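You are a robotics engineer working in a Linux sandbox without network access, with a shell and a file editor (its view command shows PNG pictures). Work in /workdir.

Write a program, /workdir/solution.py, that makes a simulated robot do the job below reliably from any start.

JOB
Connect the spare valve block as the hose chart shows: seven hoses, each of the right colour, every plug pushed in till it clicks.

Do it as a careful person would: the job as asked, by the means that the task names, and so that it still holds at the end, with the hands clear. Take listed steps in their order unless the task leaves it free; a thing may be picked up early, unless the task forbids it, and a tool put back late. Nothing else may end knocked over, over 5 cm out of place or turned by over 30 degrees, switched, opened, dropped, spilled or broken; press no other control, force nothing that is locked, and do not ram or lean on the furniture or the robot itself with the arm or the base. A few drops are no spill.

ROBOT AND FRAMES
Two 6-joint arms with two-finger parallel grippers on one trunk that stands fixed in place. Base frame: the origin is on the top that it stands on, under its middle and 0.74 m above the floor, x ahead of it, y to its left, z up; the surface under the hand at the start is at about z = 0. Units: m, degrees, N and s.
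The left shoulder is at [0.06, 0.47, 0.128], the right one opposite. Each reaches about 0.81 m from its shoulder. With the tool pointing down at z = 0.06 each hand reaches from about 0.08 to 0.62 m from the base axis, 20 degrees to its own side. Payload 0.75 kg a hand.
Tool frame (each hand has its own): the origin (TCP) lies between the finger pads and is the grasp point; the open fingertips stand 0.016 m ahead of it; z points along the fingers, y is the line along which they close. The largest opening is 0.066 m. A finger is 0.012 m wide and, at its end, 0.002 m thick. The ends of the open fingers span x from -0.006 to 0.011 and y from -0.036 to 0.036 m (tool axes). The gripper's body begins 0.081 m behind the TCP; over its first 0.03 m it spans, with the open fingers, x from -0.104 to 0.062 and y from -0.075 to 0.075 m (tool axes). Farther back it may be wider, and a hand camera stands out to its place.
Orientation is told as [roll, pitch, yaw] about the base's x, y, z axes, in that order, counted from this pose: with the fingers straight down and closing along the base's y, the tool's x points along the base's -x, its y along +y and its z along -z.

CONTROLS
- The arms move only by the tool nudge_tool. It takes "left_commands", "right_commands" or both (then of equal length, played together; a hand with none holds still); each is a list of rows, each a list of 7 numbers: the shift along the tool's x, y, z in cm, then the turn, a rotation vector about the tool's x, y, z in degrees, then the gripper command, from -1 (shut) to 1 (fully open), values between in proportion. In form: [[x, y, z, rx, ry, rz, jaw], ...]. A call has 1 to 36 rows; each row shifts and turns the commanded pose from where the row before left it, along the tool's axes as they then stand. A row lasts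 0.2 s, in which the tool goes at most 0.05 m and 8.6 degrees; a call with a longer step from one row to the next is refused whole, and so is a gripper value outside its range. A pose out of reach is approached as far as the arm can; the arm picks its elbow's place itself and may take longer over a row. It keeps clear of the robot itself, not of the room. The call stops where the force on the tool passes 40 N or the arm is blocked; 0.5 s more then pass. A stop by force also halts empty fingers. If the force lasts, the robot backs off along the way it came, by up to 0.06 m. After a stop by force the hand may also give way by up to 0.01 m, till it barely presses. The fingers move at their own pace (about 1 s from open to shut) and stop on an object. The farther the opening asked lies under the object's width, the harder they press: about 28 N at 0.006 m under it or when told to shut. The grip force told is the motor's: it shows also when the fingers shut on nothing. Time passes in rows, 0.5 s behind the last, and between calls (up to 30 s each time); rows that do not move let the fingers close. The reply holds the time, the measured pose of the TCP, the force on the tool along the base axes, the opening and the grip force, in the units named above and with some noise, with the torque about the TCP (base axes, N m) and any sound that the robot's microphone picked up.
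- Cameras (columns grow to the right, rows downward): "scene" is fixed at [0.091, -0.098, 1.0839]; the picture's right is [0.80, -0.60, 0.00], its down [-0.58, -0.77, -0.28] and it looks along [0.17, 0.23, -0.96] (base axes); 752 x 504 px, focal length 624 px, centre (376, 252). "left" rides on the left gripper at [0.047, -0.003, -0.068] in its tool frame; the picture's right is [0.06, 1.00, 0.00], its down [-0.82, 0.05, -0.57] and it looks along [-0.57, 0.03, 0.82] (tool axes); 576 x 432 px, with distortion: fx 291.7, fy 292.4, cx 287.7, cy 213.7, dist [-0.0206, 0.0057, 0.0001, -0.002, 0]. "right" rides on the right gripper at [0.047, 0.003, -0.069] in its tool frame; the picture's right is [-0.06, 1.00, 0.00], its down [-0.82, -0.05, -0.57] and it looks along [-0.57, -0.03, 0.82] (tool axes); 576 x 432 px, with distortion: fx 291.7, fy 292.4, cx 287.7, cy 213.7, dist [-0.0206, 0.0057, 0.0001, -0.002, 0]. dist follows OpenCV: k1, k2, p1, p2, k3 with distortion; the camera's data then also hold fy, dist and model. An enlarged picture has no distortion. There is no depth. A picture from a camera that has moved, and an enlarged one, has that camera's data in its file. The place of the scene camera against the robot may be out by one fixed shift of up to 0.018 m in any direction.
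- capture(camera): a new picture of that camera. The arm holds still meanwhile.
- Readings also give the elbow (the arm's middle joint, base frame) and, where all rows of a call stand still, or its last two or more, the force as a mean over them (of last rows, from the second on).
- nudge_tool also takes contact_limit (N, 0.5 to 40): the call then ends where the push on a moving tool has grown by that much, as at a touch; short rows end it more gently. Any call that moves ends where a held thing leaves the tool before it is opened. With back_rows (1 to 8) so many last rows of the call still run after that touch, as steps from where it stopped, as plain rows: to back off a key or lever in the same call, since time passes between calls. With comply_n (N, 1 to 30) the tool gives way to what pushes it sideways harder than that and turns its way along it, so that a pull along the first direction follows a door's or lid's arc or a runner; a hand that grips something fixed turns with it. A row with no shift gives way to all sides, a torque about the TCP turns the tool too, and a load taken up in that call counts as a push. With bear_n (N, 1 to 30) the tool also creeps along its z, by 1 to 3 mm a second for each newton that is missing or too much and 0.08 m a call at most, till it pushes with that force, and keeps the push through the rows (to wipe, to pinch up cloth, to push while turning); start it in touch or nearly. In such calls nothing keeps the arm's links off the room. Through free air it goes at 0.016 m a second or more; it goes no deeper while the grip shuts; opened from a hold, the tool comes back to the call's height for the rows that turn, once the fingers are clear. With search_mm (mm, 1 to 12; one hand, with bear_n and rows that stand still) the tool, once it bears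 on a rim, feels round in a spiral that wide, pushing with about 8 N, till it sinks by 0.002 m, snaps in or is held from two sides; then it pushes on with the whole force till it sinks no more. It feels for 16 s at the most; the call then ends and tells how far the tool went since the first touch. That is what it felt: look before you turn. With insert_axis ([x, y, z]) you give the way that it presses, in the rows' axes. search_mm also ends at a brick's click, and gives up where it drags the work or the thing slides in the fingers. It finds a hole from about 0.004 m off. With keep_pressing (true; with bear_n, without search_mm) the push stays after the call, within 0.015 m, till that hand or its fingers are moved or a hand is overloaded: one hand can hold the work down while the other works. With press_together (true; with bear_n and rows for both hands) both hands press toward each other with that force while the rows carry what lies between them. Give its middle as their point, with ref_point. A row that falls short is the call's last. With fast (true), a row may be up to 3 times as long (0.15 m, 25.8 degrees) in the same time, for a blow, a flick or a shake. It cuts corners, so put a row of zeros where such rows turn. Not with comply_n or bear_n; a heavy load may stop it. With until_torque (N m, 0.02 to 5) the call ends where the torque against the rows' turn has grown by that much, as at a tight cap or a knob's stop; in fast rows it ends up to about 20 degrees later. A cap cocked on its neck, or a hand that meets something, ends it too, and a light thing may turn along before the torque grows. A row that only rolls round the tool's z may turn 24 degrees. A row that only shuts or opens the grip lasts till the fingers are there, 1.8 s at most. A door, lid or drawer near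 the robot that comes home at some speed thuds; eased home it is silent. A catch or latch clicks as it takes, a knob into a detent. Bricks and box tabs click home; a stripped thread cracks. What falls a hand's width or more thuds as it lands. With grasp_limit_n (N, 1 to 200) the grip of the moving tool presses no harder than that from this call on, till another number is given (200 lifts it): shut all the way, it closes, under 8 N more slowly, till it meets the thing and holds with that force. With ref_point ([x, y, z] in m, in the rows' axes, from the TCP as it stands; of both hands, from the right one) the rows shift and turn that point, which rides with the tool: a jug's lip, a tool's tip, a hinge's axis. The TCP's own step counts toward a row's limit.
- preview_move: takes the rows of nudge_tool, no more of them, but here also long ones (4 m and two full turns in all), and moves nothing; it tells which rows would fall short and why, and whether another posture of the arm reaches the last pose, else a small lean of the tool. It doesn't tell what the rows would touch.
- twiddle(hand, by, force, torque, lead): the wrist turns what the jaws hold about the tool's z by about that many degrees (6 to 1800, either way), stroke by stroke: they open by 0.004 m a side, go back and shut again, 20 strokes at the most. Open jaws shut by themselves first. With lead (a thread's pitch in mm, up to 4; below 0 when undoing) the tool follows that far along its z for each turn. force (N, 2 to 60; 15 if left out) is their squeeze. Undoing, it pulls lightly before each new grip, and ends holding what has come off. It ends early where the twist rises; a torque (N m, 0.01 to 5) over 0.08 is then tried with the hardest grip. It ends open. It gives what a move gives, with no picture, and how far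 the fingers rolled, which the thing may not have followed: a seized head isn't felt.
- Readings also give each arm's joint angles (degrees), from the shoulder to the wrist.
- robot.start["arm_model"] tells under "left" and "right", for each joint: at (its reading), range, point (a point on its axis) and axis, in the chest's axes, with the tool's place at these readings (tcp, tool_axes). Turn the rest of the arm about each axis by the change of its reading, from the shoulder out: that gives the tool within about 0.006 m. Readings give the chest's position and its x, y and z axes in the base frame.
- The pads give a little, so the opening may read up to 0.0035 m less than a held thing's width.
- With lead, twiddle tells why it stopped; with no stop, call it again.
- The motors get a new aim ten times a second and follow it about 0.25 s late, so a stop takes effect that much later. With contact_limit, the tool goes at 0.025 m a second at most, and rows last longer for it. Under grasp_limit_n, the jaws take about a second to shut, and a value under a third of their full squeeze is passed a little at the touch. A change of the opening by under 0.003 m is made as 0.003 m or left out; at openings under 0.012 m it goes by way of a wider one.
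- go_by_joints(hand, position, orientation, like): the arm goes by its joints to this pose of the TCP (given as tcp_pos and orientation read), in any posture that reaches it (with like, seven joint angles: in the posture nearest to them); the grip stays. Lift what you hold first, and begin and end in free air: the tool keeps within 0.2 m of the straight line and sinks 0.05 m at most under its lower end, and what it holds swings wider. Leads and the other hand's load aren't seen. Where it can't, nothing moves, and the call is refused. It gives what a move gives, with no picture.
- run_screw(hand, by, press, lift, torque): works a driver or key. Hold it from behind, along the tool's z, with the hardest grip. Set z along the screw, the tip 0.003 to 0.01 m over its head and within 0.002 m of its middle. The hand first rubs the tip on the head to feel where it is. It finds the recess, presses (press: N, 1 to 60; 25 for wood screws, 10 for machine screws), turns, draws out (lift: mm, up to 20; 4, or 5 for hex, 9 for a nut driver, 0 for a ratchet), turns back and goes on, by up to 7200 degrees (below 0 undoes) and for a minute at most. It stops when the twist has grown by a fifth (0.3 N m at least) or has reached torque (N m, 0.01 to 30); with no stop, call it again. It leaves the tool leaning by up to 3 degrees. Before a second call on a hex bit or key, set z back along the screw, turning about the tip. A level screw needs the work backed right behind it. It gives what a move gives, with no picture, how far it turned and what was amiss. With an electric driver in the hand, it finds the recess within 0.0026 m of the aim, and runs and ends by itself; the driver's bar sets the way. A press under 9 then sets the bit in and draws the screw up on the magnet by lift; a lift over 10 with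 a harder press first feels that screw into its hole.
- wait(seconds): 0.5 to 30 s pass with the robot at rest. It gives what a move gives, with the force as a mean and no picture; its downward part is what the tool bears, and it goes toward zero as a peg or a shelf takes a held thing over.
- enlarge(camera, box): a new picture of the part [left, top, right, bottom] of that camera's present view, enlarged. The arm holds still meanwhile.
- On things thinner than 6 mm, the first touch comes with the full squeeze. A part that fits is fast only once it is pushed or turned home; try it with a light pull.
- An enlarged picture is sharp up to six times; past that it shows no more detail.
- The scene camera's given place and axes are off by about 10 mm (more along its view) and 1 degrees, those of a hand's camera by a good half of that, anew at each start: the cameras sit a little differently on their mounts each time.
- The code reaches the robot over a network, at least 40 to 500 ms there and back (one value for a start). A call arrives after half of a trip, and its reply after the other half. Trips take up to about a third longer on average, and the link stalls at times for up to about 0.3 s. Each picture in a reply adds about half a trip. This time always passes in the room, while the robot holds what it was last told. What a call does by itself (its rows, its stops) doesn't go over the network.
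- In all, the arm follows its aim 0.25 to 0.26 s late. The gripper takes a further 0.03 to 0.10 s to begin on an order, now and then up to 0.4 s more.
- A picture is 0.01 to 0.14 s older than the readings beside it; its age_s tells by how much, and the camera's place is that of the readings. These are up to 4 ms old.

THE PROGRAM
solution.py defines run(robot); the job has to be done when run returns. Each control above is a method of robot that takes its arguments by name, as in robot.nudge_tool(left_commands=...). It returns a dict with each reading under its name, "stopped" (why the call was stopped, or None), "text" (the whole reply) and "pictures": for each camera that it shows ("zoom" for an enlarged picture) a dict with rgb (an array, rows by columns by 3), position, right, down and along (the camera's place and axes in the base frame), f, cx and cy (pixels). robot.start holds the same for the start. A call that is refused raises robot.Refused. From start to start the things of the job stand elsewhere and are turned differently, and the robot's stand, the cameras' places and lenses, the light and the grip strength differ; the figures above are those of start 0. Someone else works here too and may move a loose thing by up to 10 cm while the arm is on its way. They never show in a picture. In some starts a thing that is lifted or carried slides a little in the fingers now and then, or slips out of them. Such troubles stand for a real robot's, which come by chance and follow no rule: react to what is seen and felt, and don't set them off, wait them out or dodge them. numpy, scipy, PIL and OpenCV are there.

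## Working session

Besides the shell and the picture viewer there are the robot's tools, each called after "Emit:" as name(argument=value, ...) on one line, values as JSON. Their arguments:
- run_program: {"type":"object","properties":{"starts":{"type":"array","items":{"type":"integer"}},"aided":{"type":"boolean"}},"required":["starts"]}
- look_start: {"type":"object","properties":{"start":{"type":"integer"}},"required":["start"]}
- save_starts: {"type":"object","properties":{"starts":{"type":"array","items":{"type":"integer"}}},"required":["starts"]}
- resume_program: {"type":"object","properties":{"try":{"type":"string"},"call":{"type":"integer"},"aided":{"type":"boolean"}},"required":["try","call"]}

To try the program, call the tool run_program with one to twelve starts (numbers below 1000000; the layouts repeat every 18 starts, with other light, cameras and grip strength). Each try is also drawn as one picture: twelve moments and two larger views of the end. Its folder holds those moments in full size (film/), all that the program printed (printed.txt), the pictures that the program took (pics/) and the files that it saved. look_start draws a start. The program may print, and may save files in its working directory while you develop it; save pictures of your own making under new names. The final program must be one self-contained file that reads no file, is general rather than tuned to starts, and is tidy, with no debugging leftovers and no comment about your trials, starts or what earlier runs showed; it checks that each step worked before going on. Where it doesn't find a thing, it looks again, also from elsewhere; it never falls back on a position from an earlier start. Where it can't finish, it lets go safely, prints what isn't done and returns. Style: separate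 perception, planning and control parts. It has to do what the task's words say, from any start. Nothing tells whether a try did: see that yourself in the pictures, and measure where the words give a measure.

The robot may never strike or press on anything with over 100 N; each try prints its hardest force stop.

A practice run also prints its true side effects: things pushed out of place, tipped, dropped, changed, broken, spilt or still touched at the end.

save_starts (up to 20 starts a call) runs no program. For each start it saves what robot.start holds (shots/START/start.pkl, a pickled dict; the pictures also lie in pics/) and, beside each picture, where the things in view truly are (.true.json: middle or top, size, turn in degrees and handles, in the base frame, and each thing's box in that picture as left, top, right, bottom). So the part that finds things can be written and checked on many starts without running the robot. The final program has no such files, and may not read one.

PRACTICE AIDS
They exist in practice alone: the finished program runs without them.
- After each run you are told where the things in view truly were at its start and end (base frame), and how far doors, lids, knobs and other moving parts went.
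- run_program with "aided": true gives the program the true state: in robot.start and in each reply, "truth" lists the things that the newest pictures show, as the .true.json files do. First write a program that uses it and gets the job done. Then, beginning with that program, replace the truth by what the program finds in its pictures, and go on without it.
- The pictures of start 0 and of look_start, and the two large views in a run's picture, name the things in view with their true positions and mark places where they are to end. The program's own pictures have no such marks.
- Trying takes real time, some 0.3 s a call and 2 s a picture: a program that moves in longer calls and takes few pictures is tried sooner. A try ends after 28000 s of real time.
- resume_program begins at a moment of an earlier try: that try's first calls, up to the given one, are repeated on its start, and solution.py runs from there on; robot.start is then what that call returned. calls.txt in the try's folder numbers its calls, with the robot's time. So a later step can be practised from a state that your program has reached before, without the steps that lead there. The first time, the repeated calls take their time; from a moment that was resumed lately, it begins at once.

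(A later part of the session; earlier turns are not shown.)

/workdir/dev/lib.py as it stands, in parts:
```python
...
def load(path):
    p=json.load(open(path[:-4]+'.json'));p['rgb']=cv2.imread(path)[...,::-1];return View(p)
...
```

View /workdir/v/a.png

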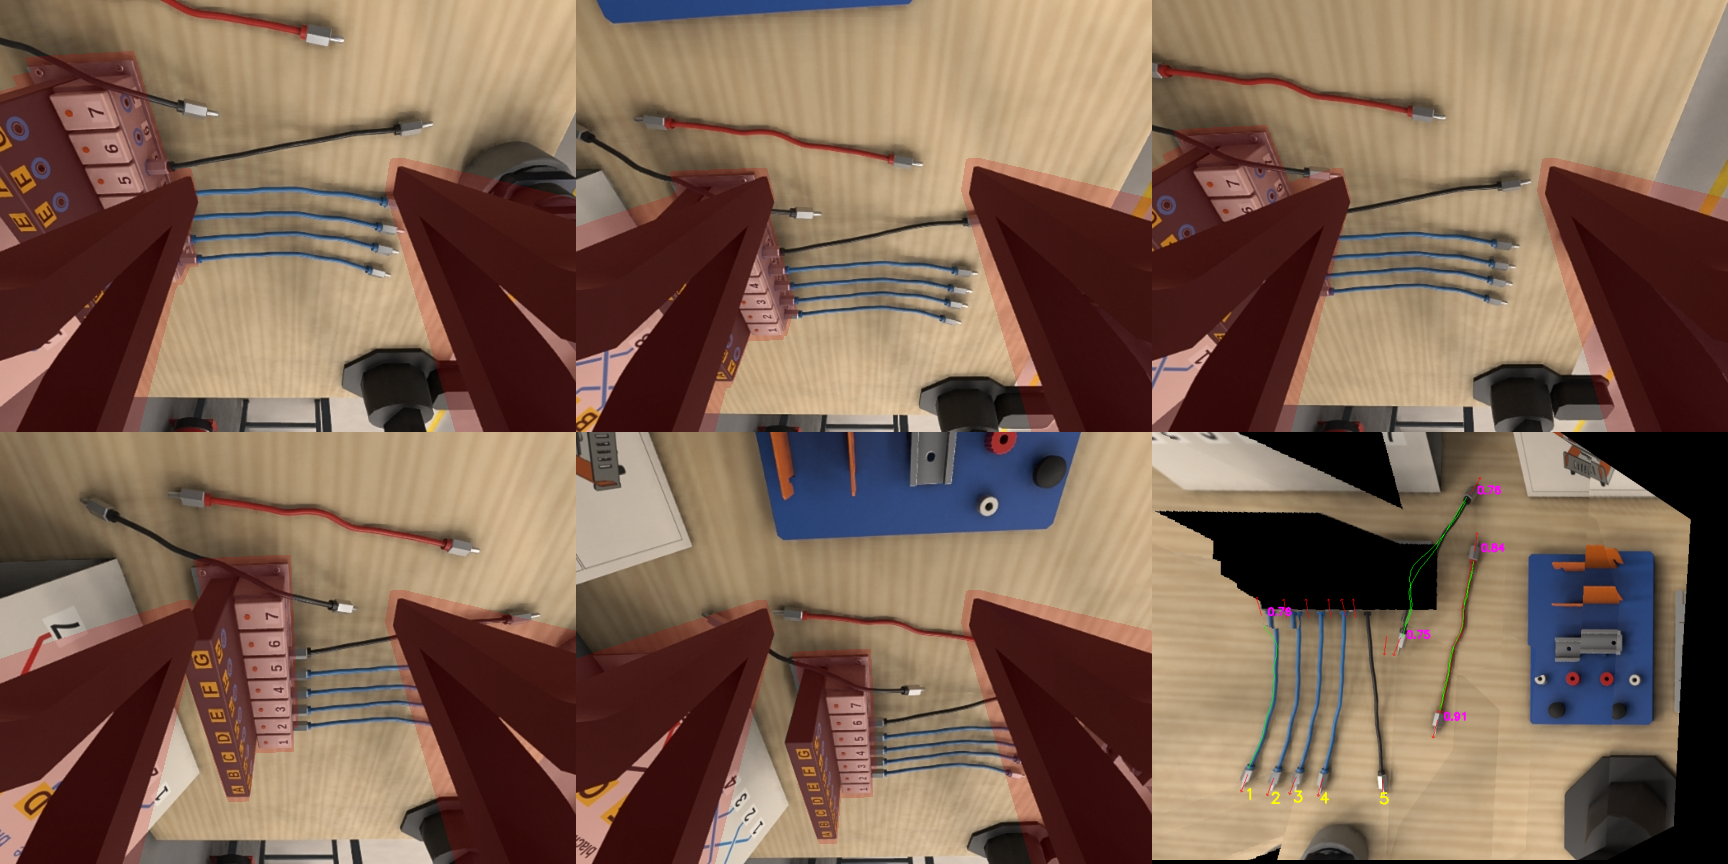

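```bash
cd /workdir && grep -B7 -A5 '!! port' runs/029_start4/detail.txt | grep -v "ring " | cut -c1-170; grep -c . runs/029_start4/calls.txt; python - <<'EOF'
import pickle,glob,collections
c=collections.Counter()
for f in glob.glob('/workdir/runs/029_*/log.pkl'):
    L=pickle.load(open(f,'rb'))
    for i,(n,k,o) in enumerate(L):
        if o.get('heard'): c[str(o['heard'])]+=1
        if o.get('stopped'): c[o['stopped'].split('): ')[-1][:40] if 'left the' in o['stopped'] else o['stopped'].split('hand): ')[-1][:40]]+=1
print(c)
EOF
```

```text
== 3 home call 131 t 174.0
  tails {'3': (138, 48, 158), '4': (130, -6, 165)} missing [] free 1
  tails {'3': (138, 48, 158), '4': (130, -6, 165)} missing [] free 4
  chose blue [212.8 283.7   7. ] 180 score 0.90 lean 22.0
   #14 call 141 fit q 0.38 [-2.1  0.5  0.7] [0.6 1.8 2.9]
   creep err [-0.5 -1.6 -0.5] [-0.4  0.1  0. ] F [ 0.1  0.1 -5.1]
   stop: stopped in row 5 (left hand): the held thing left the tool; the commanded pose is now the measured one
!! port 2: stopped in row 5 (left hand): the held thing left the tool; the commanded pose is now the measured one
== 2 FAILED call 151 t 205.1
  tails {'3': (137, 49, 158), '4': (129, -5, 165)} missing [] free 1
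  tails {'3': (138, 47, 158), '4': (129, -5, 165)} missing [] free 4
  chose blue [208.2 278.9   7. ] 180 score 0.94 lean 22.0
   #17 call 161 fit q 0.38 [-1.9 -1.1  0.5] [ 0.2  1.7 -2.5]
--
   tip [ 6.4  0.  -0.6] collar [-34.9  -0.3   0.1] clicks 6
   #76 call 771 fit q 0.31 [ 0.2 -1.   0.5] [28.3  0.8  2.9]
   tip [ 6.7  0.1 -0. ] collar [-34.6  -1.9   0.5] clicks 6
   creep err [-2.  -1.5  3.6] [-0.2 -0.  -0.1] F [-14.9  21.2  -5. ]
   stop: stopped in row 2 (left hand): the held thing left the tool; the commanded pose is now the measured one
!! port B: stopped in row 2 (left hand): the held thing left the tool; the commanded pose is now the measured one
== B FAILED call 777 t 1038.7
   #77 call 782 fit q 0.33 [ 0.2 -1.1  0.2] [17.8  0.3  2.9]
   tip [ 7.2  0.1 -0.3] collar [-34.1  -2.   -0. ] clicks 6
   creep err [-1.2  1.1 -0.4] [0.3 0.3 0.2] F [-14.6  20.6  -5.1]
--
   press 26.0 [-26.7   1.   -3.1] [ 15. -22.   5.] 8.2 snap STOP
== B home call 803 t 1068.1
  tails {'2': (143, 96, 150)} missing [] free 0
  chose blue [143.4  95.9   7. ] 150 score 0.95 lean 22.0
   #80 call 811 fit q 0.43 [-1.8 -1.4  0.5] [-2.3  1.7 -1.9]
   creep err [0.5 0.1 1.1] [-0.  -0.3  0. ] F [ 1.3 -4.1  5. ]
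   stop: stopped in row 6 (left hand): the held thing left the tool; the commanded pose is now the measured one
!! port A: stopped in row 6 (left hand): the held thing left the tool; the commanded pose is now the measured one
== A FAILED call 821 t 1096.2
  tails {'2': (142, 95, 150)} missing [] free 0
  chose blue [141.9  94.6   7. ] 150 score 0.94 lean 22.0
   #82 call 829 fit q 0.40 [-1.3 -0.3  0.6] [-2.4  1.6 -0.4]
   creep err [-1.   0.6 -1.3] [ 0.1  0.1 -0.1] F [  5.9 -13.5   0.4]
885
Counter({'snap': 54, 'the force on the tool passed its limit a': 46, 'the held thing left the tool; the comman': 7})
```

```bash
cd /workdir && ls -la && ls -la src dev && wc -l src/*.py && cat solution.py && cat src/a_geometry.py src/b_view.py src/c_block.py
```

```text
total 40
drwxr-xr-x  9 agent agent 4096 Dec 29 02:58 .
drwxr-xr-x 22 root  root  4096 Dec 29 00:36 ..
drwxr-xr-x  3 agent agent 4096 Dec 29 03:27 dev
drwxr-xr-x  2 agent agent 4096 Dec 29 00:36 pics
drwxr-xr-x 65 agent agent 4096 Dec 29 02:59 runs
drwxr-xr-x 20 agent agent 4096 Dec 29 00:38 shots
-rw-r--r--  1 agent agent  214 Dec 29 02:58 solution.py
drwxr-xr-x  2 agent agent 4096 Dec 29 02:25 src
drwxr-xr-x  3 agent agent 4096 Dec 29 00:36 start0
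drwxr-xr-x  2 agent agent 4096 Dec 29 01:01 v
dev:
total 144
drwxr-xr-x 3 agent agent  4096 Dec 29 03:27 .
drwxr-xr-x 9 agent agent  4096 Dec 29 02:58 ..
drwxr-xr-x 2 agent agent  4096 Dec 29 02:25 __pycache__
-rw-r--r-- 1 agent agent   776 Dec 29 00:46 an1.py
-rw-r--r-- 1 agent agent  4455 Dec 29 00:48 an2.py
-rw-r--r-- 1 agent agent   783 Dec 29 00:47 an3.py
-rw-r--r-- 1 agent agent  1473 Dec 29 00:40 base0.py
-rw-r--r-- 1 agent agent   425 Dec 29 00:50 base1.py
-rw-r--r-- 1 agent agent  3524 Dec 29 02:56 data.py
-rw-r--r-- 1 agent agent  2876 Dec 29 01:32 exp.py
-rw-r--r-- 1 agent agent  1757 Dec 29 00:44 kin.py
-rw-r--r-- 1 agent agent   805 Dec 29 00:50 lib.py
-rw-r--r-- 1 agent agent  1114 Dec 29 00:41 mont.py
-rw-r--r-- 1 agent agent  1206 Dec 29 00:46 plot.py
-rw-r--r-- 1 agent agent  1171 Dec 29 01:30 reach.py
-rw-r--r-- 1 agent agent 12746 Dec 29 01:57 ref.pkl
-rw-r--r-- 1 agent agent  3153 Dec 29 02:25 spy.py
-rw-r--r-- 1 agent agent   720 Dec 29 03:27 stats.py
-rw-r--r-- 1 agent agent   416 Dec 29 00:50 t1.py
-rw-r--r-- 1 agent agent  1067 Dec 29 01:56 t10.py
-rw-r--r-- 1 agent agent   806 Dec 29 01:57 t11.py
-rw-r--r-- 1 agent agent  1076 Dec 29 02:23 t12.py
-rw-r--r-- 1 agent agent   411 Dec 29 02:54 t13.py
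-rw-r--r-- 1 agent agent  1483 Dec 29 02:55 t14.py
-rw-r--r-- 1 agent agent  1019 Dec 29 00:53 t2.py
-rw-r--r-- 1 agent agent  1641 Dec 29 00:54 t3.py
-rw-r--r-- 1 agent agent  1399 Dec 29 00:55 t4.py
-rw-r--r-- 1 agent agent  1071 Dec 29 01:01 t5.py
-rw-r--r-- 1 agent agent   613 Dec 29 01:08 t6.py
-rw-r--r-- 1 agent agent   141 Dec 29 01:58 t7.py
-rw-r--r-- 1 agent agent  1170 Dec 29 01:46 t8.py
-rw-r--r-- 1 agent agent  1393 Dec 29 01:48 t9.py

src:
total 96
drwxr-xr-x 2 agent agent  4096 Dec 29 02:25 .
drwxr-xr-x 9 agent agent  4096 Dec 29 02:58 ..
-rw-r--r-- 1 agent agent  1791 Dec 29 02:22 a_geometry.py
-rw-r--r-- 1 agent agent  4353 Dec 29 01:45 b_view.py
-rw-r--r-- 1 agent agent  7029 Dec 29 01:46 c_block.py
-rw-r--r-- 1 agent agent  4757 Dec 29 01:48 d_plugs.py
-rw-r--r-- 1 agent agent  8039 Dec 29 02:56 e_fit.py
-rw-r--r-- 1 agent agent  6849 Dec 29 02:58 f_trace.py
-rw-r--r-- 1 agent agent  4425 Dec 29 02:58 k_plan.py
-rw-r--r-- 1 agent agent  3699 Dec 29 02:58 m_kin.py
-rw-r--r-- 1 agent agent 10040 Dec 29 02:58 n_arm.py
-rw-r--r-- 1 agent agent 10884 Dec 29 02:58 p_hand.py
-rw-r--r-- 1 agent agent  6640 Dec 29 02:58 r_job.py
   75 src/a_geometry.py
  100 src/b_view.py
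  132 src/c_block.py
   99 src/d_plugs.py
  141 src/e_fit.py
  129 src/f_trace.py
   90 src/k_plan.py
   77 src/m_kin.py
  196 src/n_arm.py
  218 src/p_hand.py
  135 src/r_job.py
 1392 total
import sys;sys.path.insert(0,'/workdir/dev')
from spy import *
@spied
def run(robot):
    G_['ATTEMPTS']=2
    job=Job(robot);job.chart=CHART
    job.work();print(sorted(job.home))
    for h in job.hands: h.park()
import itertools

import cv2
import numpy as np
from scipy import ndimage
from scipy.optimize import least_squares, linear_sum_assignment, milp
from scipy.spatial.transform import Rotation

# ----------------------------------------------------------------------------
# Geometry
# ----------------------------------------------------------------------------

TOOL_DOWN = np.diag([-1.0, 1.0, -1.0])
UP = np.array([0.0, 0.0, 1.0])


def unit(v):
    return np.asarray(v, float) / np.linalg.norm(v)


def turn(vector):
    return Rotation.from_rotvec(vector).as_matrix()


def turn_vector(matrix):
    return Rotation.from_matrix(matrix).as_rotvec()


def euler(roll, pitch, yaw):
    return Rotation.from_euler("xyz", [roll, pitch, yaw], degrees=True).as_matrix()


def pose(position=(0, 0, 0), rotation=np.eye(3)):
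    matrix = np.eye(4)
    matrix[:3, :3], matrix[:3, 3] = rotation, position
    return matrix


def small_pose(six):
    return pose(six[:3], turn(six[3:]))


def inverse(matrix):
    return pose(-matrix[:3, :3].T @ matrix[:3, 3], matrix[:3, :3].T)


def apply(matrix, points):
    return np.asarray(points, float) @ matrix[:3, :3].T + matrix[:3, 3]


def difference(to, of):
    """Shift and turn, in the outer frame, that take one pose to another."""
    return np.r_[to[:3, 3] - of[:3, 3], turn_vector(to[:3, :3] @ of[:3, :3].T)]


def box_corners(xs, ys, zs):
    return np.array(list(itertools.product(xs, ys, zs)), float)


def ramp(values, zero, one):
    return np.clip((values - zero) / (one - zero), 0, 1)


def wrap(degrees):
    return (degrees + 180.0) % 360.0 - 180.0


def heading(vector):
    return np.degrees(np.arctan2(vector[1], vector[0]))


def direction(degrees):
    return np.array([np.cos(np.radians(degrees)), np.sin(np.radians(degrees)), 0.0])


# ----------------------------------------------------------------------------
# Perception: pictures
# ----------------------------------------------------------------------------

class View:
    """One picture with its lens model and the camera pose that the robot reports."""

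    def __init__(self, picture):
        self.rgb = np.asarray(picture["rgb"], np.float32)
        axes = np.array([picture["right"], picture["down"], picture["along"]]).T
        self.reported = pose(picture["position"], Rotation.from_matrix(axes).as_matrix())
        self.focal = np.array([picture["f"], picture.get("fy", picture["f"])])
        self.centre = np.array([picture["cx"], picture["cy"]]) - 0.5
        self.dist = np.asarray(picture.get("dist", np.zeros(5)), float)
        self.size = np.array(self.rgb.shape[1::-1])
        self.camera = self.reported
        self.hidden = np.zeros(self.rgb.shape[:2], np.uint8)

    def _distort(self, x, y):
        k1, k2, p1, p2, _ = self.dist
        r2 = np.minimum(x * x + y * y, 4.0)
        gain = 1 + k1 * r2 + k2 * r2 * r2
        return np.stack([x * gain + 2 * p1 * x * y + p2 * (r2 + 2 * x * x),
                         y * gain + p1 * (r2 + 2 * y * y) + 2 * p2 * x * y], -1)

    def pixels(self, points):
        """Pixels of points given in the camera's frame."""
        depth = np.maximum(points[..., 2], 1e-4)
        return self._distort(points[..., 0] / depth, points[..., 1] / depth) * self.focal + self.centre

    def rays(self, pixels):
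        """Directions (of depth one) in the camera's frame through these pixels."""
        seen = (np.asarray(pixels, float) - self.centre) / self.focal
        ideal = seen.copy()
        for _ in range(4):
            ideal += seen - self._distort(ideal[..., 0], ideal[..., 1])
        return np.concatenate([ideal, np.ones(ideal.shape[:-1] + (1,))], -1)

    def shows(self, pixels, margin=0):
        return np.all((pixels >= margin) & (pixels <= self.size - 1 - margin), -1)

    def hide(self, corners):
        """Mark the outline of a convex body, its corners given in the camera's frame, as hiding what lies behind."""
        points = (corners[:, None, None] + np.linspace(0, 1, 9)[:, None] * (corners - corners[:, None])[:, :, None])
        points = points[points[..., 2] > 0.01]
        if len(points):
            pixels = np.clip(points[:, :2] / points[:, 2:] * self.focal + self.centre, -3e4, 3e4)
            cv2.fillConvexPoly(self.hidden, cv2.convexHull(np.round(pixels).astype(np.int32)), 1)

    def sample(self, points, image=None):
        """The picture's values at a grid of camera-frame points, and where they are valid."""
        pixels = self.pixels(points).astype(np.float32)
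        image = self.rgb if image is None else image
        hidden = cv2.remap(self.hidden, pixels, None, cv2.INTER_NEAREST, borderValue=1)
        values = cv2.remap(image, pixels, None, cv2.INTER_LINEAR, borderMode=cv2.BORDER_REPLICATE)
        return values, (hidden == 0) & (points[..., 2] > 0.01)


def log_colour(rgb):
    return np.log(rgb + np.float32(14.0))


def blueness(rgb):
    logs = log_colour(rgb)
    return logs[..., 2] - logs[..., 0]


def yellowness(rgb):
    logs = log_colour(rgb)
    return (logs[..., 0] + logs[..., 1]) / 2 - logs[..., 2]


def redness(rgb):
    logs = log_colour(rgb)
    return logs[..., 0] - logs[..., 1]


def lightness(rgb):
    return log_colour(rgb).mean(-1)


def plane_grid(centre, across, along, half_width, half_height, step):
    """Points of a rectangle in space, as rows by columns by 3."""
    columns = np.arange(-round(half_width / step), round(half_width / step) + 1) * step
    rows = np.arange(-round(half_height / step), round(half_height / step) + 1) * step
    return centre + columns[None, :, None] * across + rows[:, None, None] * along


def peak(score):
    """Sub-pixel (column, row) and height of a score map's maximum; None if it lies on the border."""
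    row, column = np.unravel_index(np.argmax(score), score.shape)
    if not (0 < row < score.shape[0] - 1 and 0 < column < score.shape[1] - 1):
        return None

    def vertex(a, b, c):
        return 0.5 * (a - c) / min(a - 2 * b + c, -1e-9)
    return (np.array([column + vertex(*score[row, column - 1:column + 2]),
                      row + vertex(*score[row - 1:row + 2, column])]), float(score[row, column]))


# ----------------------------------------------------------------------------
# Perception: the valve block
# Its frame: origin in the mouth of port 4, x into the ports, y to the left, z up.
# ----------------------------------------------------------------------------

PITCH = 0.034
LOWER_ROW_HEIGHT = 0.034
UPPER_ROW = np.array([0.0555, 0.0, 0.0655])
NUMBERS, LETTERS = "1234567", "ABCDEFG"
PORTS = {name: np.array([0.0, (3 - i) * PITCH, 0.0]) + UPPER_ROW * (row is LETTERS)
         for row in (NUMBERS, LETTERS) for i, name in enumerate(row)}
BLOCK_PARTS = [box_corners((-0.007, 0.098), (-0.141, 0.141), (-0.034, -0.029)),
               box_corners((0.0, 0.08), (-0.131, 0.131), (-0.034, 0.016)),
               box_corners((0.0, 0.08), (-0.12, 0.12), (0.0, 0.03)),
               box_corners((0.0555, 0.082), (-0.123, 0.123), (0.0, 0.098))]
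MARK_STEP = 0.0005


class Mark:
    """A flat feature of the block that can be matched in a picture."""

    def __init__(self, kind, port, offset, on_top=False):
        self.kind, self.port = kind, port
        self.centre = PORTS[port] + offset
        self.across = np.array([0.0, 1.0, 0.0])
        self.along = np.array([1.0, 0.0, 0.0]) if on_top else UP
        self.normal = UP if on_top else np.array([-1.0, 0.0, 0.0])
        self.channel = {"ring": blueness, "yellow": yellowness, "white": lightness, "button": redness}[kind]
        self.half = {"ring": (0.011, 0.011), "button": (0.006, 0.006)}.get(kind, (0.012, 0.0095))
        x, y, _ = np.moveaxis(plane_grid(0, *np.eye(3)[:2], *self.half, MARK_STEP), -1, 0)
        radius = np.hypot(x, y)
        inside = {"ring": np.minimum(0.009 - radius, radius - 0.0055),
                  "button": 0.003 - radius}.get(kind, np.minimum(0.009 - abs(x), 0.0072 - abs(y)))
        self.template = np.clip(0.5 + inside / 0.001, 0, 1).astype(np.float32)

    def match(self, view, block, reach):
        """Pixel and quality of this mark near where the block's pose (in the camera) puts it."""
        centre = apply(block, self.centre)
        if -unit(centre) @ block[:3, :3] @ self.normal < 0.25 or not view.shows(view.pixels(centre), 4):
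            return None
        grid = plane_grid(self.centre, self.across, self.along, self.half[0] + reach, self.half[1] + reach, MARK_STEP)
        patch = self.channel(view.sample(apply(block, grid))[0])
        if self.kind in ("yellow", "white"):
            patch = cv2.morphologyEx(patch, cv2.MORPH_CLOSE, np.ones((9, 9), np.uint8))
        found = peak(cv2.matchTemplate(patch, self.template, cv2.TM_CCOEFF_NORMED))
        if found is None or found[1] < 0.8:
            return None
        shift = found[0] * MARK_STEP - reach
        return view.pixels(apply(block, self.centre + shift[0] * self.across + shift[1] * self.along)), found[1]


MARKS = ([Mark("ring", port, 0.0) for port in PORTS]
         + [Mark("yellow", port, [0, 0, 0.0192]) for port in LETTERS]
         + [Mark("yellow", port, [0.0118, 0, 0.030], on_top=True) for port in LETTERS]
         + [Mark("white", port, [0, 0, -0.0192]) for port in NUMBERS]
         + [Mark("button", port, [0.0383, 0, 0.0285], on_top=True) for port in NUMBERS])


def fit_block(view, guess, points, pixels, spread, noise=0.5):
    """Robust pose of the block in the camera from matched points, held loosely to the guess."""
    points, pixels = np.array(points), np.array(pixels)
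    pivot = pose(points.mean(0))

    def moved(six):
        return guess @ pivot @ small_pose(six) @ inverse(pivot)

    def misfit(six):
        return np.r_[((view.pixels(apply(moved(six), points)) - pixels) / noise).ravel(), six / spread]
    six = np.zeros(6)
    for scale in (20.0, 2.0):
        six = least_squares(misfit, six, loss="cauchy", f_scale=scale, x_scale=spread, max_nfev=25).x
    block = moved(six)
    return block, np.linalg.norm(view.pixels(apply(block, points)) - pixels, axis=1)


def track_block(view, guess, reach=0.013):
    """Refine the block's pose in the camera. Returns it with the marks that agree, or None."""
    block, spread = guess, np.array([0.01] * 3 + [0.04] * 3)
    for reach in (reach, 0.004):
        found = [(mark, mark.match(view, block, reach)) for mark in MARKS]
        found = [(mark, hit[0]) for mark, hit in found if hit]
        if len(found) < 4:
            return None
        block, errors = fit_block(view, block, [m.centre for m, _ in found], [p for _, p in found], spread)
    good = [mark for (mark, _), error in zip(found, errors) if error < 1.5]
    return (block, good) if len(good) >= 4 else None


def ring_centres(view):
    """Pixels of the closed blue rings in a picture."""
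    blue = cv2.GaussianBlur(blueness(view.rgb), (0, 0), 0.7)
    centres = []
    for level in np.median(blue) + np.arange(0.2, 1.3, 0.15):
        contours, tree = cv2.findContours((blue > level).astype(np.uint8), cv2.RETR_CCOMP, cv2.CHAIN_APPROX_NONE)
        for contour, links in zip(contours, tree[0] if contours else []):
            area = cv2.contourArea(contour)
            if links[2] < 0 or not 60 < area < 6000 or not 0.15 < cv2.contourArea(contours[links[2]]) / area < 0.7:
                continue
            centre, axes, _ = cv2.fitEllipse(contour)
            if abs(area / (np.pi / 4 * axes[0] * axes[1]) - 1) < 0.06 and all(
                    np.linalg.norm(c - centre) > 4 for c in centres):
                centres.append(np.array(centre))
    return np.array(centres).reshape(-1, 2)


def find_block(view):
    """The block's pose in the camera with no guess; it counts only if both of its ends are seen."""
    rings = ring_centres(view)
    if len(rings) < 7:
        return None
    rays = view.rays(rings) @ view.reported[:3, :3].T
    eye, model = view.reported[:3, 3], np.array(list(PORTS.values()))
    gaps = np.linalg.norm(rings[:, None] - rings, axis=2) + np.eye(len(rings)) * 1e6
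    spread, best = np.array([0.03] * 3 + [0.15] * 3), (0, None)
    for a in np.argsort(np.linalg.norm(rings - rings.mean(0), axis=1))[:5]:
        pair = sorted([a, int(np.argmin(gaps[a]))], key=lambda i: -rays[i, 1] / np.linalg.norm(rays[i]))
        level = rays[pair] / np.linalg.norm(rays[pair].mean(0))
        left, right = eye + level * PITCH / np.linalg.norm(level[0] - level[1])
        for port in NUMBERS[:-1] + LETTERS[:-1]:
            block, matched = inverse(view.reported) @ pose(left - PORTS[port]), []
            for gate in (0.4, 0.4, 0.25, 0.1):
                distance = np.linalg.norm(view.pixels(apply(block, model))[:, None] - rings, axis=2)
                matched = np.flatnonzero(distance.min(1) < gate * gaps[a].min())
                if len(matched) < 3:
                    break
                block, _ = fit_block(view, block, model[matched], rings[distance.argmin(1)[matched]], spread, 2.0)
            if len(matched) > best[0] and {0, 6} <= set(matched % 7):
                best = (len(matched), block)
    tracked = track_block(view, best[1]) if best[0] >= 7 else None
    return tracked if tracked and len(tracked[1]) >= 16 else None
```

```bash
cd /workdir && cat src/d_plugs.py src/e_fit.py src/f_trace.py
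```

```text
# ----------------------------------------------------------------------------
# Perception: plugs and hoses on the table
# A plug's frame: origin in the middle of its hexagon, x toward the tip of its stem.
# ----------------------------------------------------------------------------

COLOURS = ("blue", "black", "red")
HOSE_LENGTH = 0.246
PLUG_HEIGHT = 0.007
CELL = 0.001


def disc(radius):
    return cv2.getStructuringElement(cv2.MORPH_ELLIPSE, (2 * radius + 1, 2 * radius + 1))


def wood_colour(view):
    """The table's log colour in this picture: the median of what looks like wood."""
    rgb = view.rgb[::4, ::4][view.hidden[::4, ::4] == 0]
    woody = (blueness(rgb) < -0.12) & (blueness(rgb) > -0.9) & (abs(redness(rgb) - 0.17) < 0.2) & (lightness(rgb) > 4.0)
    return np.median(log_colour(rgb[woody] if woody.sum() > 200 else rgb), axis=0)


def materials(view):
    """How much each pixel looks like blue, black and red hose and like bare metal, from 0 to 1."""
    logs = cv2.GaussianBlur(log_colour(view.rgb), (0, 0), 0.6) - wood_colour(view)
    cool, warm, light = logs[..., 2] - logs[..., 0], logs[..., 0] - logs[..., 1], logs.mean(-1)
    blue, red = ramp(cool, 0.55, 0.85), ramp(warm, 0.35, 0.65)
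    plain = (1 - blue) * (1 - red)
    black = ramp(light, -0.75, -1.1) * plain
    metal = np.minimum(1, ramp(cool, 0.06, 0.22) + 0.3 * ramp(light, -0.35, -0.65)) * plain * ramp(light, -1.5, -1.1)
    return np.dstack([blue, black, red, metal]).astype(np.float32)


class TableMap:
    """A picture's materials laid out on the table, one cell to the millimetre; rows run along x."""

    def __init__(self, view, centre, reach):
        self.corner = np.asarray(centre[:2]) - round(reach / CELL) * CELL
        grid = plane_grid(np.r_[centre[:2], PLUG_HEIGHT], np.eye(3)[1], np.eye(3)[0], reach, reach, CELL)
        self.layers, seen = view.sample(apply(inverse(view.camera), grid), view.materials)
        rays = view.camera[:3, 3] - grid
        self.seen = seen & (rays[..., 2] > 0.42 * np.linalg.norm(rays, axis=-1))
        self.layers[..., 3] = cv2.morphologyEx(self.layers[..., 3], cv2.MORPH_OPEN, disc(2))
        self.layers *= self.seen[..., None]

    def blurred(self, sigma):
        return cv2.GaussianBlur(self.layers, (0, 0), sigma / CELL)

    def at(self, image, points):
        cells = np.clip(np.rint((points - self.corner) / CELL).astype(int), 0, len(image) - 1)
        return image[cells[..., 0], cells[..., 1]]


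class Plug:
    def __init__(self, frame, colour, score):
        self.frame, self.colour, self.score = frame, colour, score

    @property
    def centre(self):
        return self.frame[:3, 3]

    @property
    def yaw(self):
        return heading(self.frame[:3, 0])


def detect_plugs(view, centre, reach):
    """Plugs that lie within reach of a place: a metal body with a hose running from one of its ends."""
    table = TableMap(view, centre, reach)
    fine, soft = table.blurred(0.0012), table.blurred(0.0025)
    hose_near = cv2.dilate(soft[..., :3].max(-1), np.ones((41, 41), np.uint8))
    spots = np.argwhere(((soft[..., 3] > 0.5) & (hose_near > 0.5) & (table.blurred(0.012)[..., 3] < 0.6))[::2, ::2])
    spots = spots * 2 * CELL + table.corner
    yaws = np.arange(0, 360, 7.5)
    axes = np.array([euler(0, 0, yaw)[:2, :2] for yaw in yaws])

    def probe(image, *offsets):
        return table.at(image, spots[None, :, None] + (np.array(offsets) * 0.001 @ axes.transpose(0, 2, 1)).swapaxes(0, 1)[:, None])
    body = probe(soft[..., 3], (-7, 0), (0, 0), (7, 0), (0, 3), (0, -3)).mean(0)
    stem = probe(fine[..., 3], (14, 0), (18, 0)).mean(0)
    hose = probe(fine[..., :3], (-15, 0), (-20, 0), (-25, 0), (-30, 0), (-36, 0)).mean(0)
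    beside_body = [probe(soft[..., 3], (-5, 14 * s), (6, 13 * s), (20, 10 * s)).mean(0) for s in (1, -1)]
    beside_hose = [probe(fine[..., :3], (-24, 9 * s), (-32, 9 * s)).mean(0) for s in (1, -1)]
    ahead = probe(cv2.dilate(fine[..., :3], disc(5)), (2, 0), (8, 0), (14, 0)).mean(0)
    seen = probe(table.seen, (12, 0), (0, 8), (0, -8), (-25, 7), (-25, -7)).all(0)

    def clear(sides):
        return 1 - 0.55 * np.minimum(*sides) - 0.45 * np.maximum(*sides)
    metal = (0.8 * body + 0.2 * stem) * clear(beside_body) * seen
    scores = np.sqrt(np.maximum(0, metal[..., None] * hose * clear(beside_hose) * (1 - 0.7 * ahead)))
    plugs = []
    while scores.size and scores.max() > 0.55:
        spot, yaw, colour = np.unravel_index(np.argmax(scores), scores.shape)
        frame = pose(np.r_[spots[spot], PLUG_HEIGHT], euler(0, 0, yaws[yaw]))
        plugs.append(Plug(frame, COLOURS[colour], float(scores.max())))
        scores[np.linalg.norm((spots - spots[spot]) @ axes[yaw] / [0.022, 0.011], axis=1) < 1] = 0
    return plugs


# ----------------------------------------------------------------------------
# Perception: a plug's exact pose, from its edges in a close picture
# ----------------------------------------------------------------------------

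HEX_HALF, HEX_FLAT, CHAMFER = 0.01136, 0.007, 0.00093
STEM_TIP, STEM_RADIUS = 0.02486, 0.00293
COLLAR_END, COLLAR_RADIUS = -0.0165, 0.00573
HOSE_RADIUS = 0.0029
RING_INNER, RING_OUTER = 0.0055, 0.009
EDGE_BINS = 12
OUTLINE_SCALE = 0.986  # blurred edges show a plug slightly smaller, and so farther off, than it is
FINE_STEP = np.array([4e-5] * 3 + [2e-3] * 3)


def round_x(x, radius, angles):
    return np.stack(np.broadcast_arrays(x, radius * np.cos(angles), radius * np.sin(angles)), -1)


def inside_plug(points):
    x, radius = points[..., 0], np.hypot(points[..., 1], points[..., 2])
    flats = np.abs(points @ round_x(0.0, 1.0, np.radians([0, 60, 120])).T).max(-1)
    body = flats < HEX_FLAT - np.maximum(0, abs(x) - HEX_HALF + CHAMFER)
    stem = (x < STEM_TIP) & (radius < STEM_RADIUS - np.maximum(0, x - STEM_TIP + CHAMFER))
    rear = radius < np.where(x > COLLAR_END, COLLAR_RADIUS, HOSE_RADIUS)
    return np.where(x > HEX_HALF, stem, np.where(x > -HEX_HALF, body, rear))


def plug_edges(eye):
    """Points and tangents of the edges and outlines that show from a place in the plug's frame."""
    def hexagon(x, flat):
        return round_x(x, flat / np.cos(np.pi / 6), np.radians(np.arange(30, 391, 60)))
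    rims = [hexagon(side * (HEX_HALF - cut), HEX_FLAT - CHAMFER + cut) for cut in (CHAMFER, 0) for side in (-1, 1)]
    lines = [np.linspace(rims[0][k], rims[1][k], 7) for k in range(6)]
    lines += [np.linspace(rim[k], rim[k + 1], 4) for rim in rims[:2] for k in range(6)]
    lines += [np.linspace(rim[k], rim[k + 1], 3) for rim in rims[2:] for k in range(6)]
    lines.append(round_x(COLLAR_END, COLLAR_RADIUS, np.linspace(0, 2 * np.pi, 25)))
    toward, distance = np.arctan2(eye[2], eye[1]), max(np.hypot(eye[1], eye[2]), 0.01)
    for start, end, radius in ((HEX_HALF, STEM_TIP - CHAMFER, STEM_RADIUS), (COLLAR_END, -HEX_HALF, COLLAR_RADIUS),
                               (COLLAR_END - 0.008, COLLAR_END, HOSE_RADIUS)):
        lines += [round_x(np.linspace(start, end, 5), radius, toward + side * np.arccos(radius / distance)) for side in (-1, 1)]
    cut = CHAMFER if STEM_TIP - eye[0] > distance else 0.0
    lines.append(round_x(STEM_TIP - cut, STEM_RADIUS - CHAMFER + cut, toward + np.linspace(-1.5, 1.5, 9)))
    points = np.vstack([(line[1:] + line[:-1]) / 2 for line in lines])
    tangents = np.vstack([line[1:] - line[:-1] for line in lines])
    rays = (eye - points) / np.linalg.norm(eye - points, axis=1)[:, None]
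    shown = ~inside_plug(points[:, None] * [1, 1.03, 1.03] + rays[:, None] * np.arange(0.001, 0.04, 0.001)[:, None]).any(1)
    return points[shown], tangents[shown]


class EdgeMap:
    """Edge strength by direction around a point, resampled to a fixed number of cells to the millimetre."""

    STEP, HALF = 0.00016, 0.036

    def __init__(self, view, centre):
        along = unit(centre)
        right = unit(np.cross([0, 1, 0], along))
        self.axes, self.distance = np.array([right, np.cross(along, right), along]), np.linalg.norm(centre)
        grid = plane_grid(centre, *self.axes[:2], self.HALF, self.HALF, self.STEP)
        logs = cv2.GaussianBlur(log_colour(view.sample(grid)[0]), (0, 0), 1.3)
        dx, dy = (cv2.Sobel(logs, cv2.CV_32F, *order, scale=0.125) for order in ((1, 0), (0, 1)))
        xx, xy, yy = (dx * dx).mean(-1), (dx * dy).mean(-1), (dy * dy).mean(-1)
        angle, strength = 0.5 * np.arctan2(2 * xy, xx - yy), np.sqrt(xx + yy)
        floor = 3 * np.median(strength) + 0.004
        strength /= floor + cv2.dilate(strength, disc(3))
        self.maps = [strength ** 2 * np.abs(np.cos(angle - np.pi * k / EDGE_BINS)) ** 12 for k in range(EDGE_BINS)]

    def blurred(self, sigma):
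        return np.array([cv2.GaussianBlur(m, (0, 0), sigma / self.STEP) for m in self.maps])

    def cells(self, points):
        points = points @ self.axes.T
        return (points[..., :2] / points[..., 2:] * self.distance + self.HALF) / self.STEP


def fit_plug(view, guess, spread, rolls=(0.0, 30.0)):
    """The plug's pose in the camera near the guess, and how well its edges match, from 0 to 1."""
    edges = EdgeMap(view, guess[:3, 3])
    coarse, *finer = [edges.blurred(sigma) for sigma in (0.0005, 0.0003, 0.00017, 0.0001)]
    random = np.random.default_rng(0)

    def placed(sixes, roll):
        rotation = Rotation.from_rotvec(sixes[..., 3:] * [0, 1, 1]) * Rotation.from_rotvec((sixes[..., 3:4] + roll) * [1, 0, 0])
        return guess[:3, :3] @ rotation.as_matrix(), apply(guess, sixes[..., :3])

    def rate(sixes, roll, maps):
        rotation, centre = placed(sixes.mean(0), roll)
        points, tangents = plug_edges(-centre @ rotation)
        run = edges.cells((points + tangents) @ rotation.T + centre) - edges.cells(points @ rotation.T + centre)
        bins = np.rint(np.arctan2(run[:, 0], -run[:, 1]) / np.pi * EDGE_BINS).astype(int) % EDGE_BINS
        rotations, centres = placed(sixes, roll)
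        cells = edges.cells(points @ rotations.transpose(0, 2, 1) + centres[:, None])
        cells = np.clip(np.rint(cells).astype(int), 0, maps.shape[1] - 1)
        return maps[bins, cells[..., 1], cells[..., 0]].mean(1) * np.exp(-0.01 * ((sixes / spread) ** 2).sum(1))

    def refine(mean, covariance, roll, maps, rounds):
        for _ in range(rounds):
            sixes = random.multivariate_normal(mean, covariance, 400)
            scores = rate(sixes, roll, maps)
            elite = sixes[np.argsort(-scores)[:40]]
            mean, covariance = elite.mean(0), 1.5 * np.cov(elite.T) + np.diag(FINE_STEP ** 2)
        return scores.max(), mean, covariance, roll
    seeds = []
    for roll in np.radians(rolls):
        sixes = random.normal(size=(12000, 6)) * spread
        scores = rate(sixes, roll, coarse)
        for _ in range(4):
            seed = sixes[np.argmax(scores)]
            seeds.append(refine(seed, np.diag((spread / 3) ** 2), roll, finer[0], 4))
            scores[np.linalg.norm((sixes - seed) / spread, axis=1) < 1.2] = 0
    for maps, keep in zip(finer[1:], (3, 1)):
        seeds = [refine(*seed[1:], maps, 5) for seed in sorted(seeds, key=lambda s: -s[0])[:keep]]
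    score, mean, _, roll = seeds[0]
    rotation, centre = placed(mean, roll)
    return pose(centre * OUTLINE_SCALE, rotation), float(score)


def fit_ring(view, mouth):
    """A port's frame in the camera, moved to where the upper arc of its blue ring is seen; None if it isn't."""
    blue, step = cv2.GaussianBlur(view.rgb[..., 2] - view.rgb[..., 0], (0, 0), 1.0), 0.00025
    patch = view.sample(apply(mouth, plane_grid(0, np.eye(3)[1], UP, 0.018, 0.018, step)), blue)[0]
    _, y, z = np.moveaxis(plane_grid(0, np.eye(3)[1], UP, 0.011, 0.011, step), -1, 0)
    radius = np.hypot(y, z)
    band = ((radius > RING_INNER) & (radius < RING_OUTER)).astype(np.float32)
    found = peak(np.nan_to_num(cv2.matchTemplate(patch, band, cv2.TM_CCOEFF_NORMED,
                                                 mask=((z > -0.002) & (radius < 0.011)).astype(np.float32))))
    if found is None or found[1] < 0.6:
        return None
    shift = np.r_[0.0, found[0] * step - 0.007]
    angles, offsets = np.radians(np.arange(-15, 196, 7.5)), np.arange(-0.001, 0.00101, 0.00004)
    profiles, seen = view.sample(apply(mouth, shift + round_x(0.0, RING_OUTER + offsets, angles[:, None])), blue)
    fall = np.maximum(-np.gradient(profiles, axis=1), 1e-6) ** 3
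    rim = apply(mouth, shift + round_x(0.0, RING_OUTER + fall @ offsets / fall.sum(1), angles))[seen.all(1)]
    eye, rays = inverse(mouth)[:3, 3], rim @ mouth[:3, :3]

    def misfit(centre):
        hits = eye + rays * ((centre[0] - eye[0]) / rays[:, :1])
        return np.r_[(np.linalg.norm(hits - centre, axis=1) - RING_OUTER) / 0.00008, centre[0] / 0.001]
    return mouth @ pose(least_squares(misfit, shift, loss="soft_l1", x_scale=0.001).x)


# ----------------------------------------------------------------------------
# Perception: following hoses across several pictures
# ----------------------------------------------------------------------------

PLUG_TO_PLUG = HOSE_LENGTH - 2 * COLLAR_END
TRACE_STEPS = 30
UNSEEN = 0.45


class Survey:
    """Several pictures of the table, with the plugs that they show."""

    def __init__(self, block):
        self.block, self.views, self.plugs = block, [], []

    def add(self, view, reach=0.33):
        for part in BLOCK_PARTS:
            view.hide(apply(inverse(view.camera) @ self.block, part))
        view.materials = materials(view)
        self.views.append(view)
        found = detect_plugs(view, view.camera[:3, 3] + 0.08 * unit(view.camera[:3, 2] * [1, 1, 0]), reach)
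        merged = []
        for plug in sorted(self.plugs + found, key=lambda p: -p.score):
            if not any(np.linalg.norm(apply(inverse(other.frame), plug.centre) / [0.024, 0.012, 1]) < 1 for other in merged):
                merged.append(plug)
        self.plugs = merged

    def ridge(self, points, across, colour):
        """How much a hose of this colour seems to pass through each point, by the views that see it."""
        probes = points + np.array([0, -0.008, 0.008])[:, None, None] * across
        total, weights, best = 0.0, 0.0, 0.0
        for view in self.views:
            values, seen = view.sample(apply(inverse(view.camera), probes), view.materials)
            values, seen = values[..., COLOURS.index(colour)], seen.all(0)
            ridge = np.maximum(values[0] - 0.35 * values[1:].sum(0), 0) * seen
            weight = seen / np.linalg.norm(points - view.camera[:3, 3], axis=1) ** 4
            total, weights, best = total + ridge * weight, weights + weight, np.maximum(best, ridge)
        return np.where(weights > 0, (best + total / np.maximum(weights, 1e-9)) / 2, UNSEEN)

    def crowding(self, plug):
        """How much lies beside a plug where the fingers have to go, from 0 to 1."""
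        grid = plane_grid(np.array([-0.004, 0.0, -0.003]), *np.eye(3)[:2], 0.008, 0.018, 0.002)
        points = apply(plug.frame, grid[abs(grid[:, 0, 1]) > 0.013])
        amounts = []
        for view in self.views:
            values, seen = view.sample(apply(inverse(view.camera), points), view.materials)
            if seen.all():
                amounts.append(np.minimum(1.0, values[..., :3].max(-1) + 0.5 * values[..., 3]).mean(1).max())
        return float(min(amounts, default=0.5))

    def trace(self, frame, colour, beam=600):
        """Likely courses of the hose that leaves a plug in this pose: their points, last headings and scores."""
        step, turns = HOSE_LENGTH / TRACE_STEPS, np.radians([-30, -18, -9, 0, 9, 18, 30])
        paths = apply(frame, [[[COLLAR_END, 0, 0]]])
        headings, scores = np.radians([heading(-frame[:3, 0])]), np.zeros(1)
        for k in range(TRACE_STEPS):
            parents = np.repeat(np.arange(len(scores)), len(turns))
            bends = np.tile(turns, len(scores))
            headings = headings[parents] + bends
            along = np.c_[np.cos(headings), np.sin(headings), np.zeros(len(headings))]
            points = paths[parents, -1] + step * along
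            points[:, 2] = HOSE_RADIUS + (frame[2, 3] - HOSE_RADIUS) * (1 + np.cos(np.pi * min(1, k * step / 0.15))) / 2
            scores = scores[parents] + self.ridge(points, np.cross(UP, along), colour) - 2.5 * bends ** 2
            order = np.argsort(-scores)
            cells = np.c_[points[order, :2] / 0.003, headings[order] / 0.3].round().astype(int) @ [1000003, 1009, 1]
            keep = order[np.sort(np.unique(cells, return_index=True)[1])[:beam]]
            paths = np.concatenate([paths[parents[keep]], points[keep, None]], 1)
            headings, scores = headings[keep], scores[keep]
        return paths, np.degrees(headings), scores / TRACE_STEPS


def link(courses, plug):
    """The best of these courses that ends in the plug's collar, and its score."""
    paths, headings, scores = courses
    miss = apply(inverse(plug.frame), paths[:, -1]) - [COLLAR_END, 0, 0]
    penalty = (miss[:, 0] / 0.05) ** 2 + (miss[:, 1] / 0.025) ** 2 + (wrap(headings - plug.yaw) / 120) ** 2
    best = np.argmax(scores - penalty)
    return paths[best], float((scores - penalty)[best])


def seated_frame(block, port):
    return block @ pose(PORTS[port] - [HEX_HALF, 0, 0])


def sort_plugs(survey, roots, last_seen):
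    """Tell the loose ends of the hoses in the ports `roots` (port: colour) from the ends of free hoses.

    Returns the loose ends by port, and the free ends, each with the course of its hose.
    """
    plugs = [plug for plug in survey.plugs if plug.score > 0.6]
    courses = [survey.trace(plug.frame, plug.colour) for plug in plugs]
    pairs = []
    for port, colour in roots.items():
        from_port = survey.trace(seated_frame(survey.block, port), colour)
        for i, plug in enumerate(plugs):
            if plug.colour == colour:
                moved = np.linalg.norm(apply(inverse(survey.block), plug.centre) - last_seen.get(port, np.inf))
                known = np.exp(-(moved / 0.025) ** 2)
                pairs.append((link(from_port, plug)[1] + 0.3 * known + plug.score - 0.8, port, i))
    for i, j in itertools.combinations(range(len(plugs)), 2):
        if plugs[i].colour == plugs[j].colour:
            both = (link(courses[i], plugs[j])[1] + link(courses[j], plugs[i])[1]) / 2
            pairs.append((both + min(plugs[i].score, plugs[j].score) - 0.8, i, j))
    partners = {}
    for _, a, b in best_matching([pair for pair in pairs if pair[0] > 0.4]):
        partners[a], partners[b] = b, a
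    tails, free = {port: plugs[partners[port]] for port in roots if port in partners}, []
    for i, plug in enumerate(plugs):
        if i in partners:
            if partners[i] not in roots:
                free.append((plug, link(courses[i], plugs[partners[i]])[0]))
            continue
        tied = any(colour == plug.colour and port not in tails and np.linalg.norm(
            plug.centre - seated_frame(survey.block, port)[:3, 3]) < PLUG_TO_PLUG + 0.02 for port, colour in roots.items())
        if plug.score > 0.72 and plug.score + courses[i][2].max() > 1.3 and not tied:
            free.append((plug, courses[i][0][np.argmax(courses[i][2])]))
    return tails, free


def best_matching(pairs):
    """Of (score, a, b), the set with the highest total in which nothing occurs twice."""
    if not pairs:
        return []
    ends = list({end for pair in pairs for end in pair[1:]})
    uses = np.array([[end in pair[1:] for pair in pairs] for end in ends], float)
    chosen = milp([-pair[0] for pair in pairs], integrality=1, bounds=(0, 1), constraints=(uses, 0, 1)).x
    return [pair for pair, used in zip(pairs, chosen) if used > 0.5]
```

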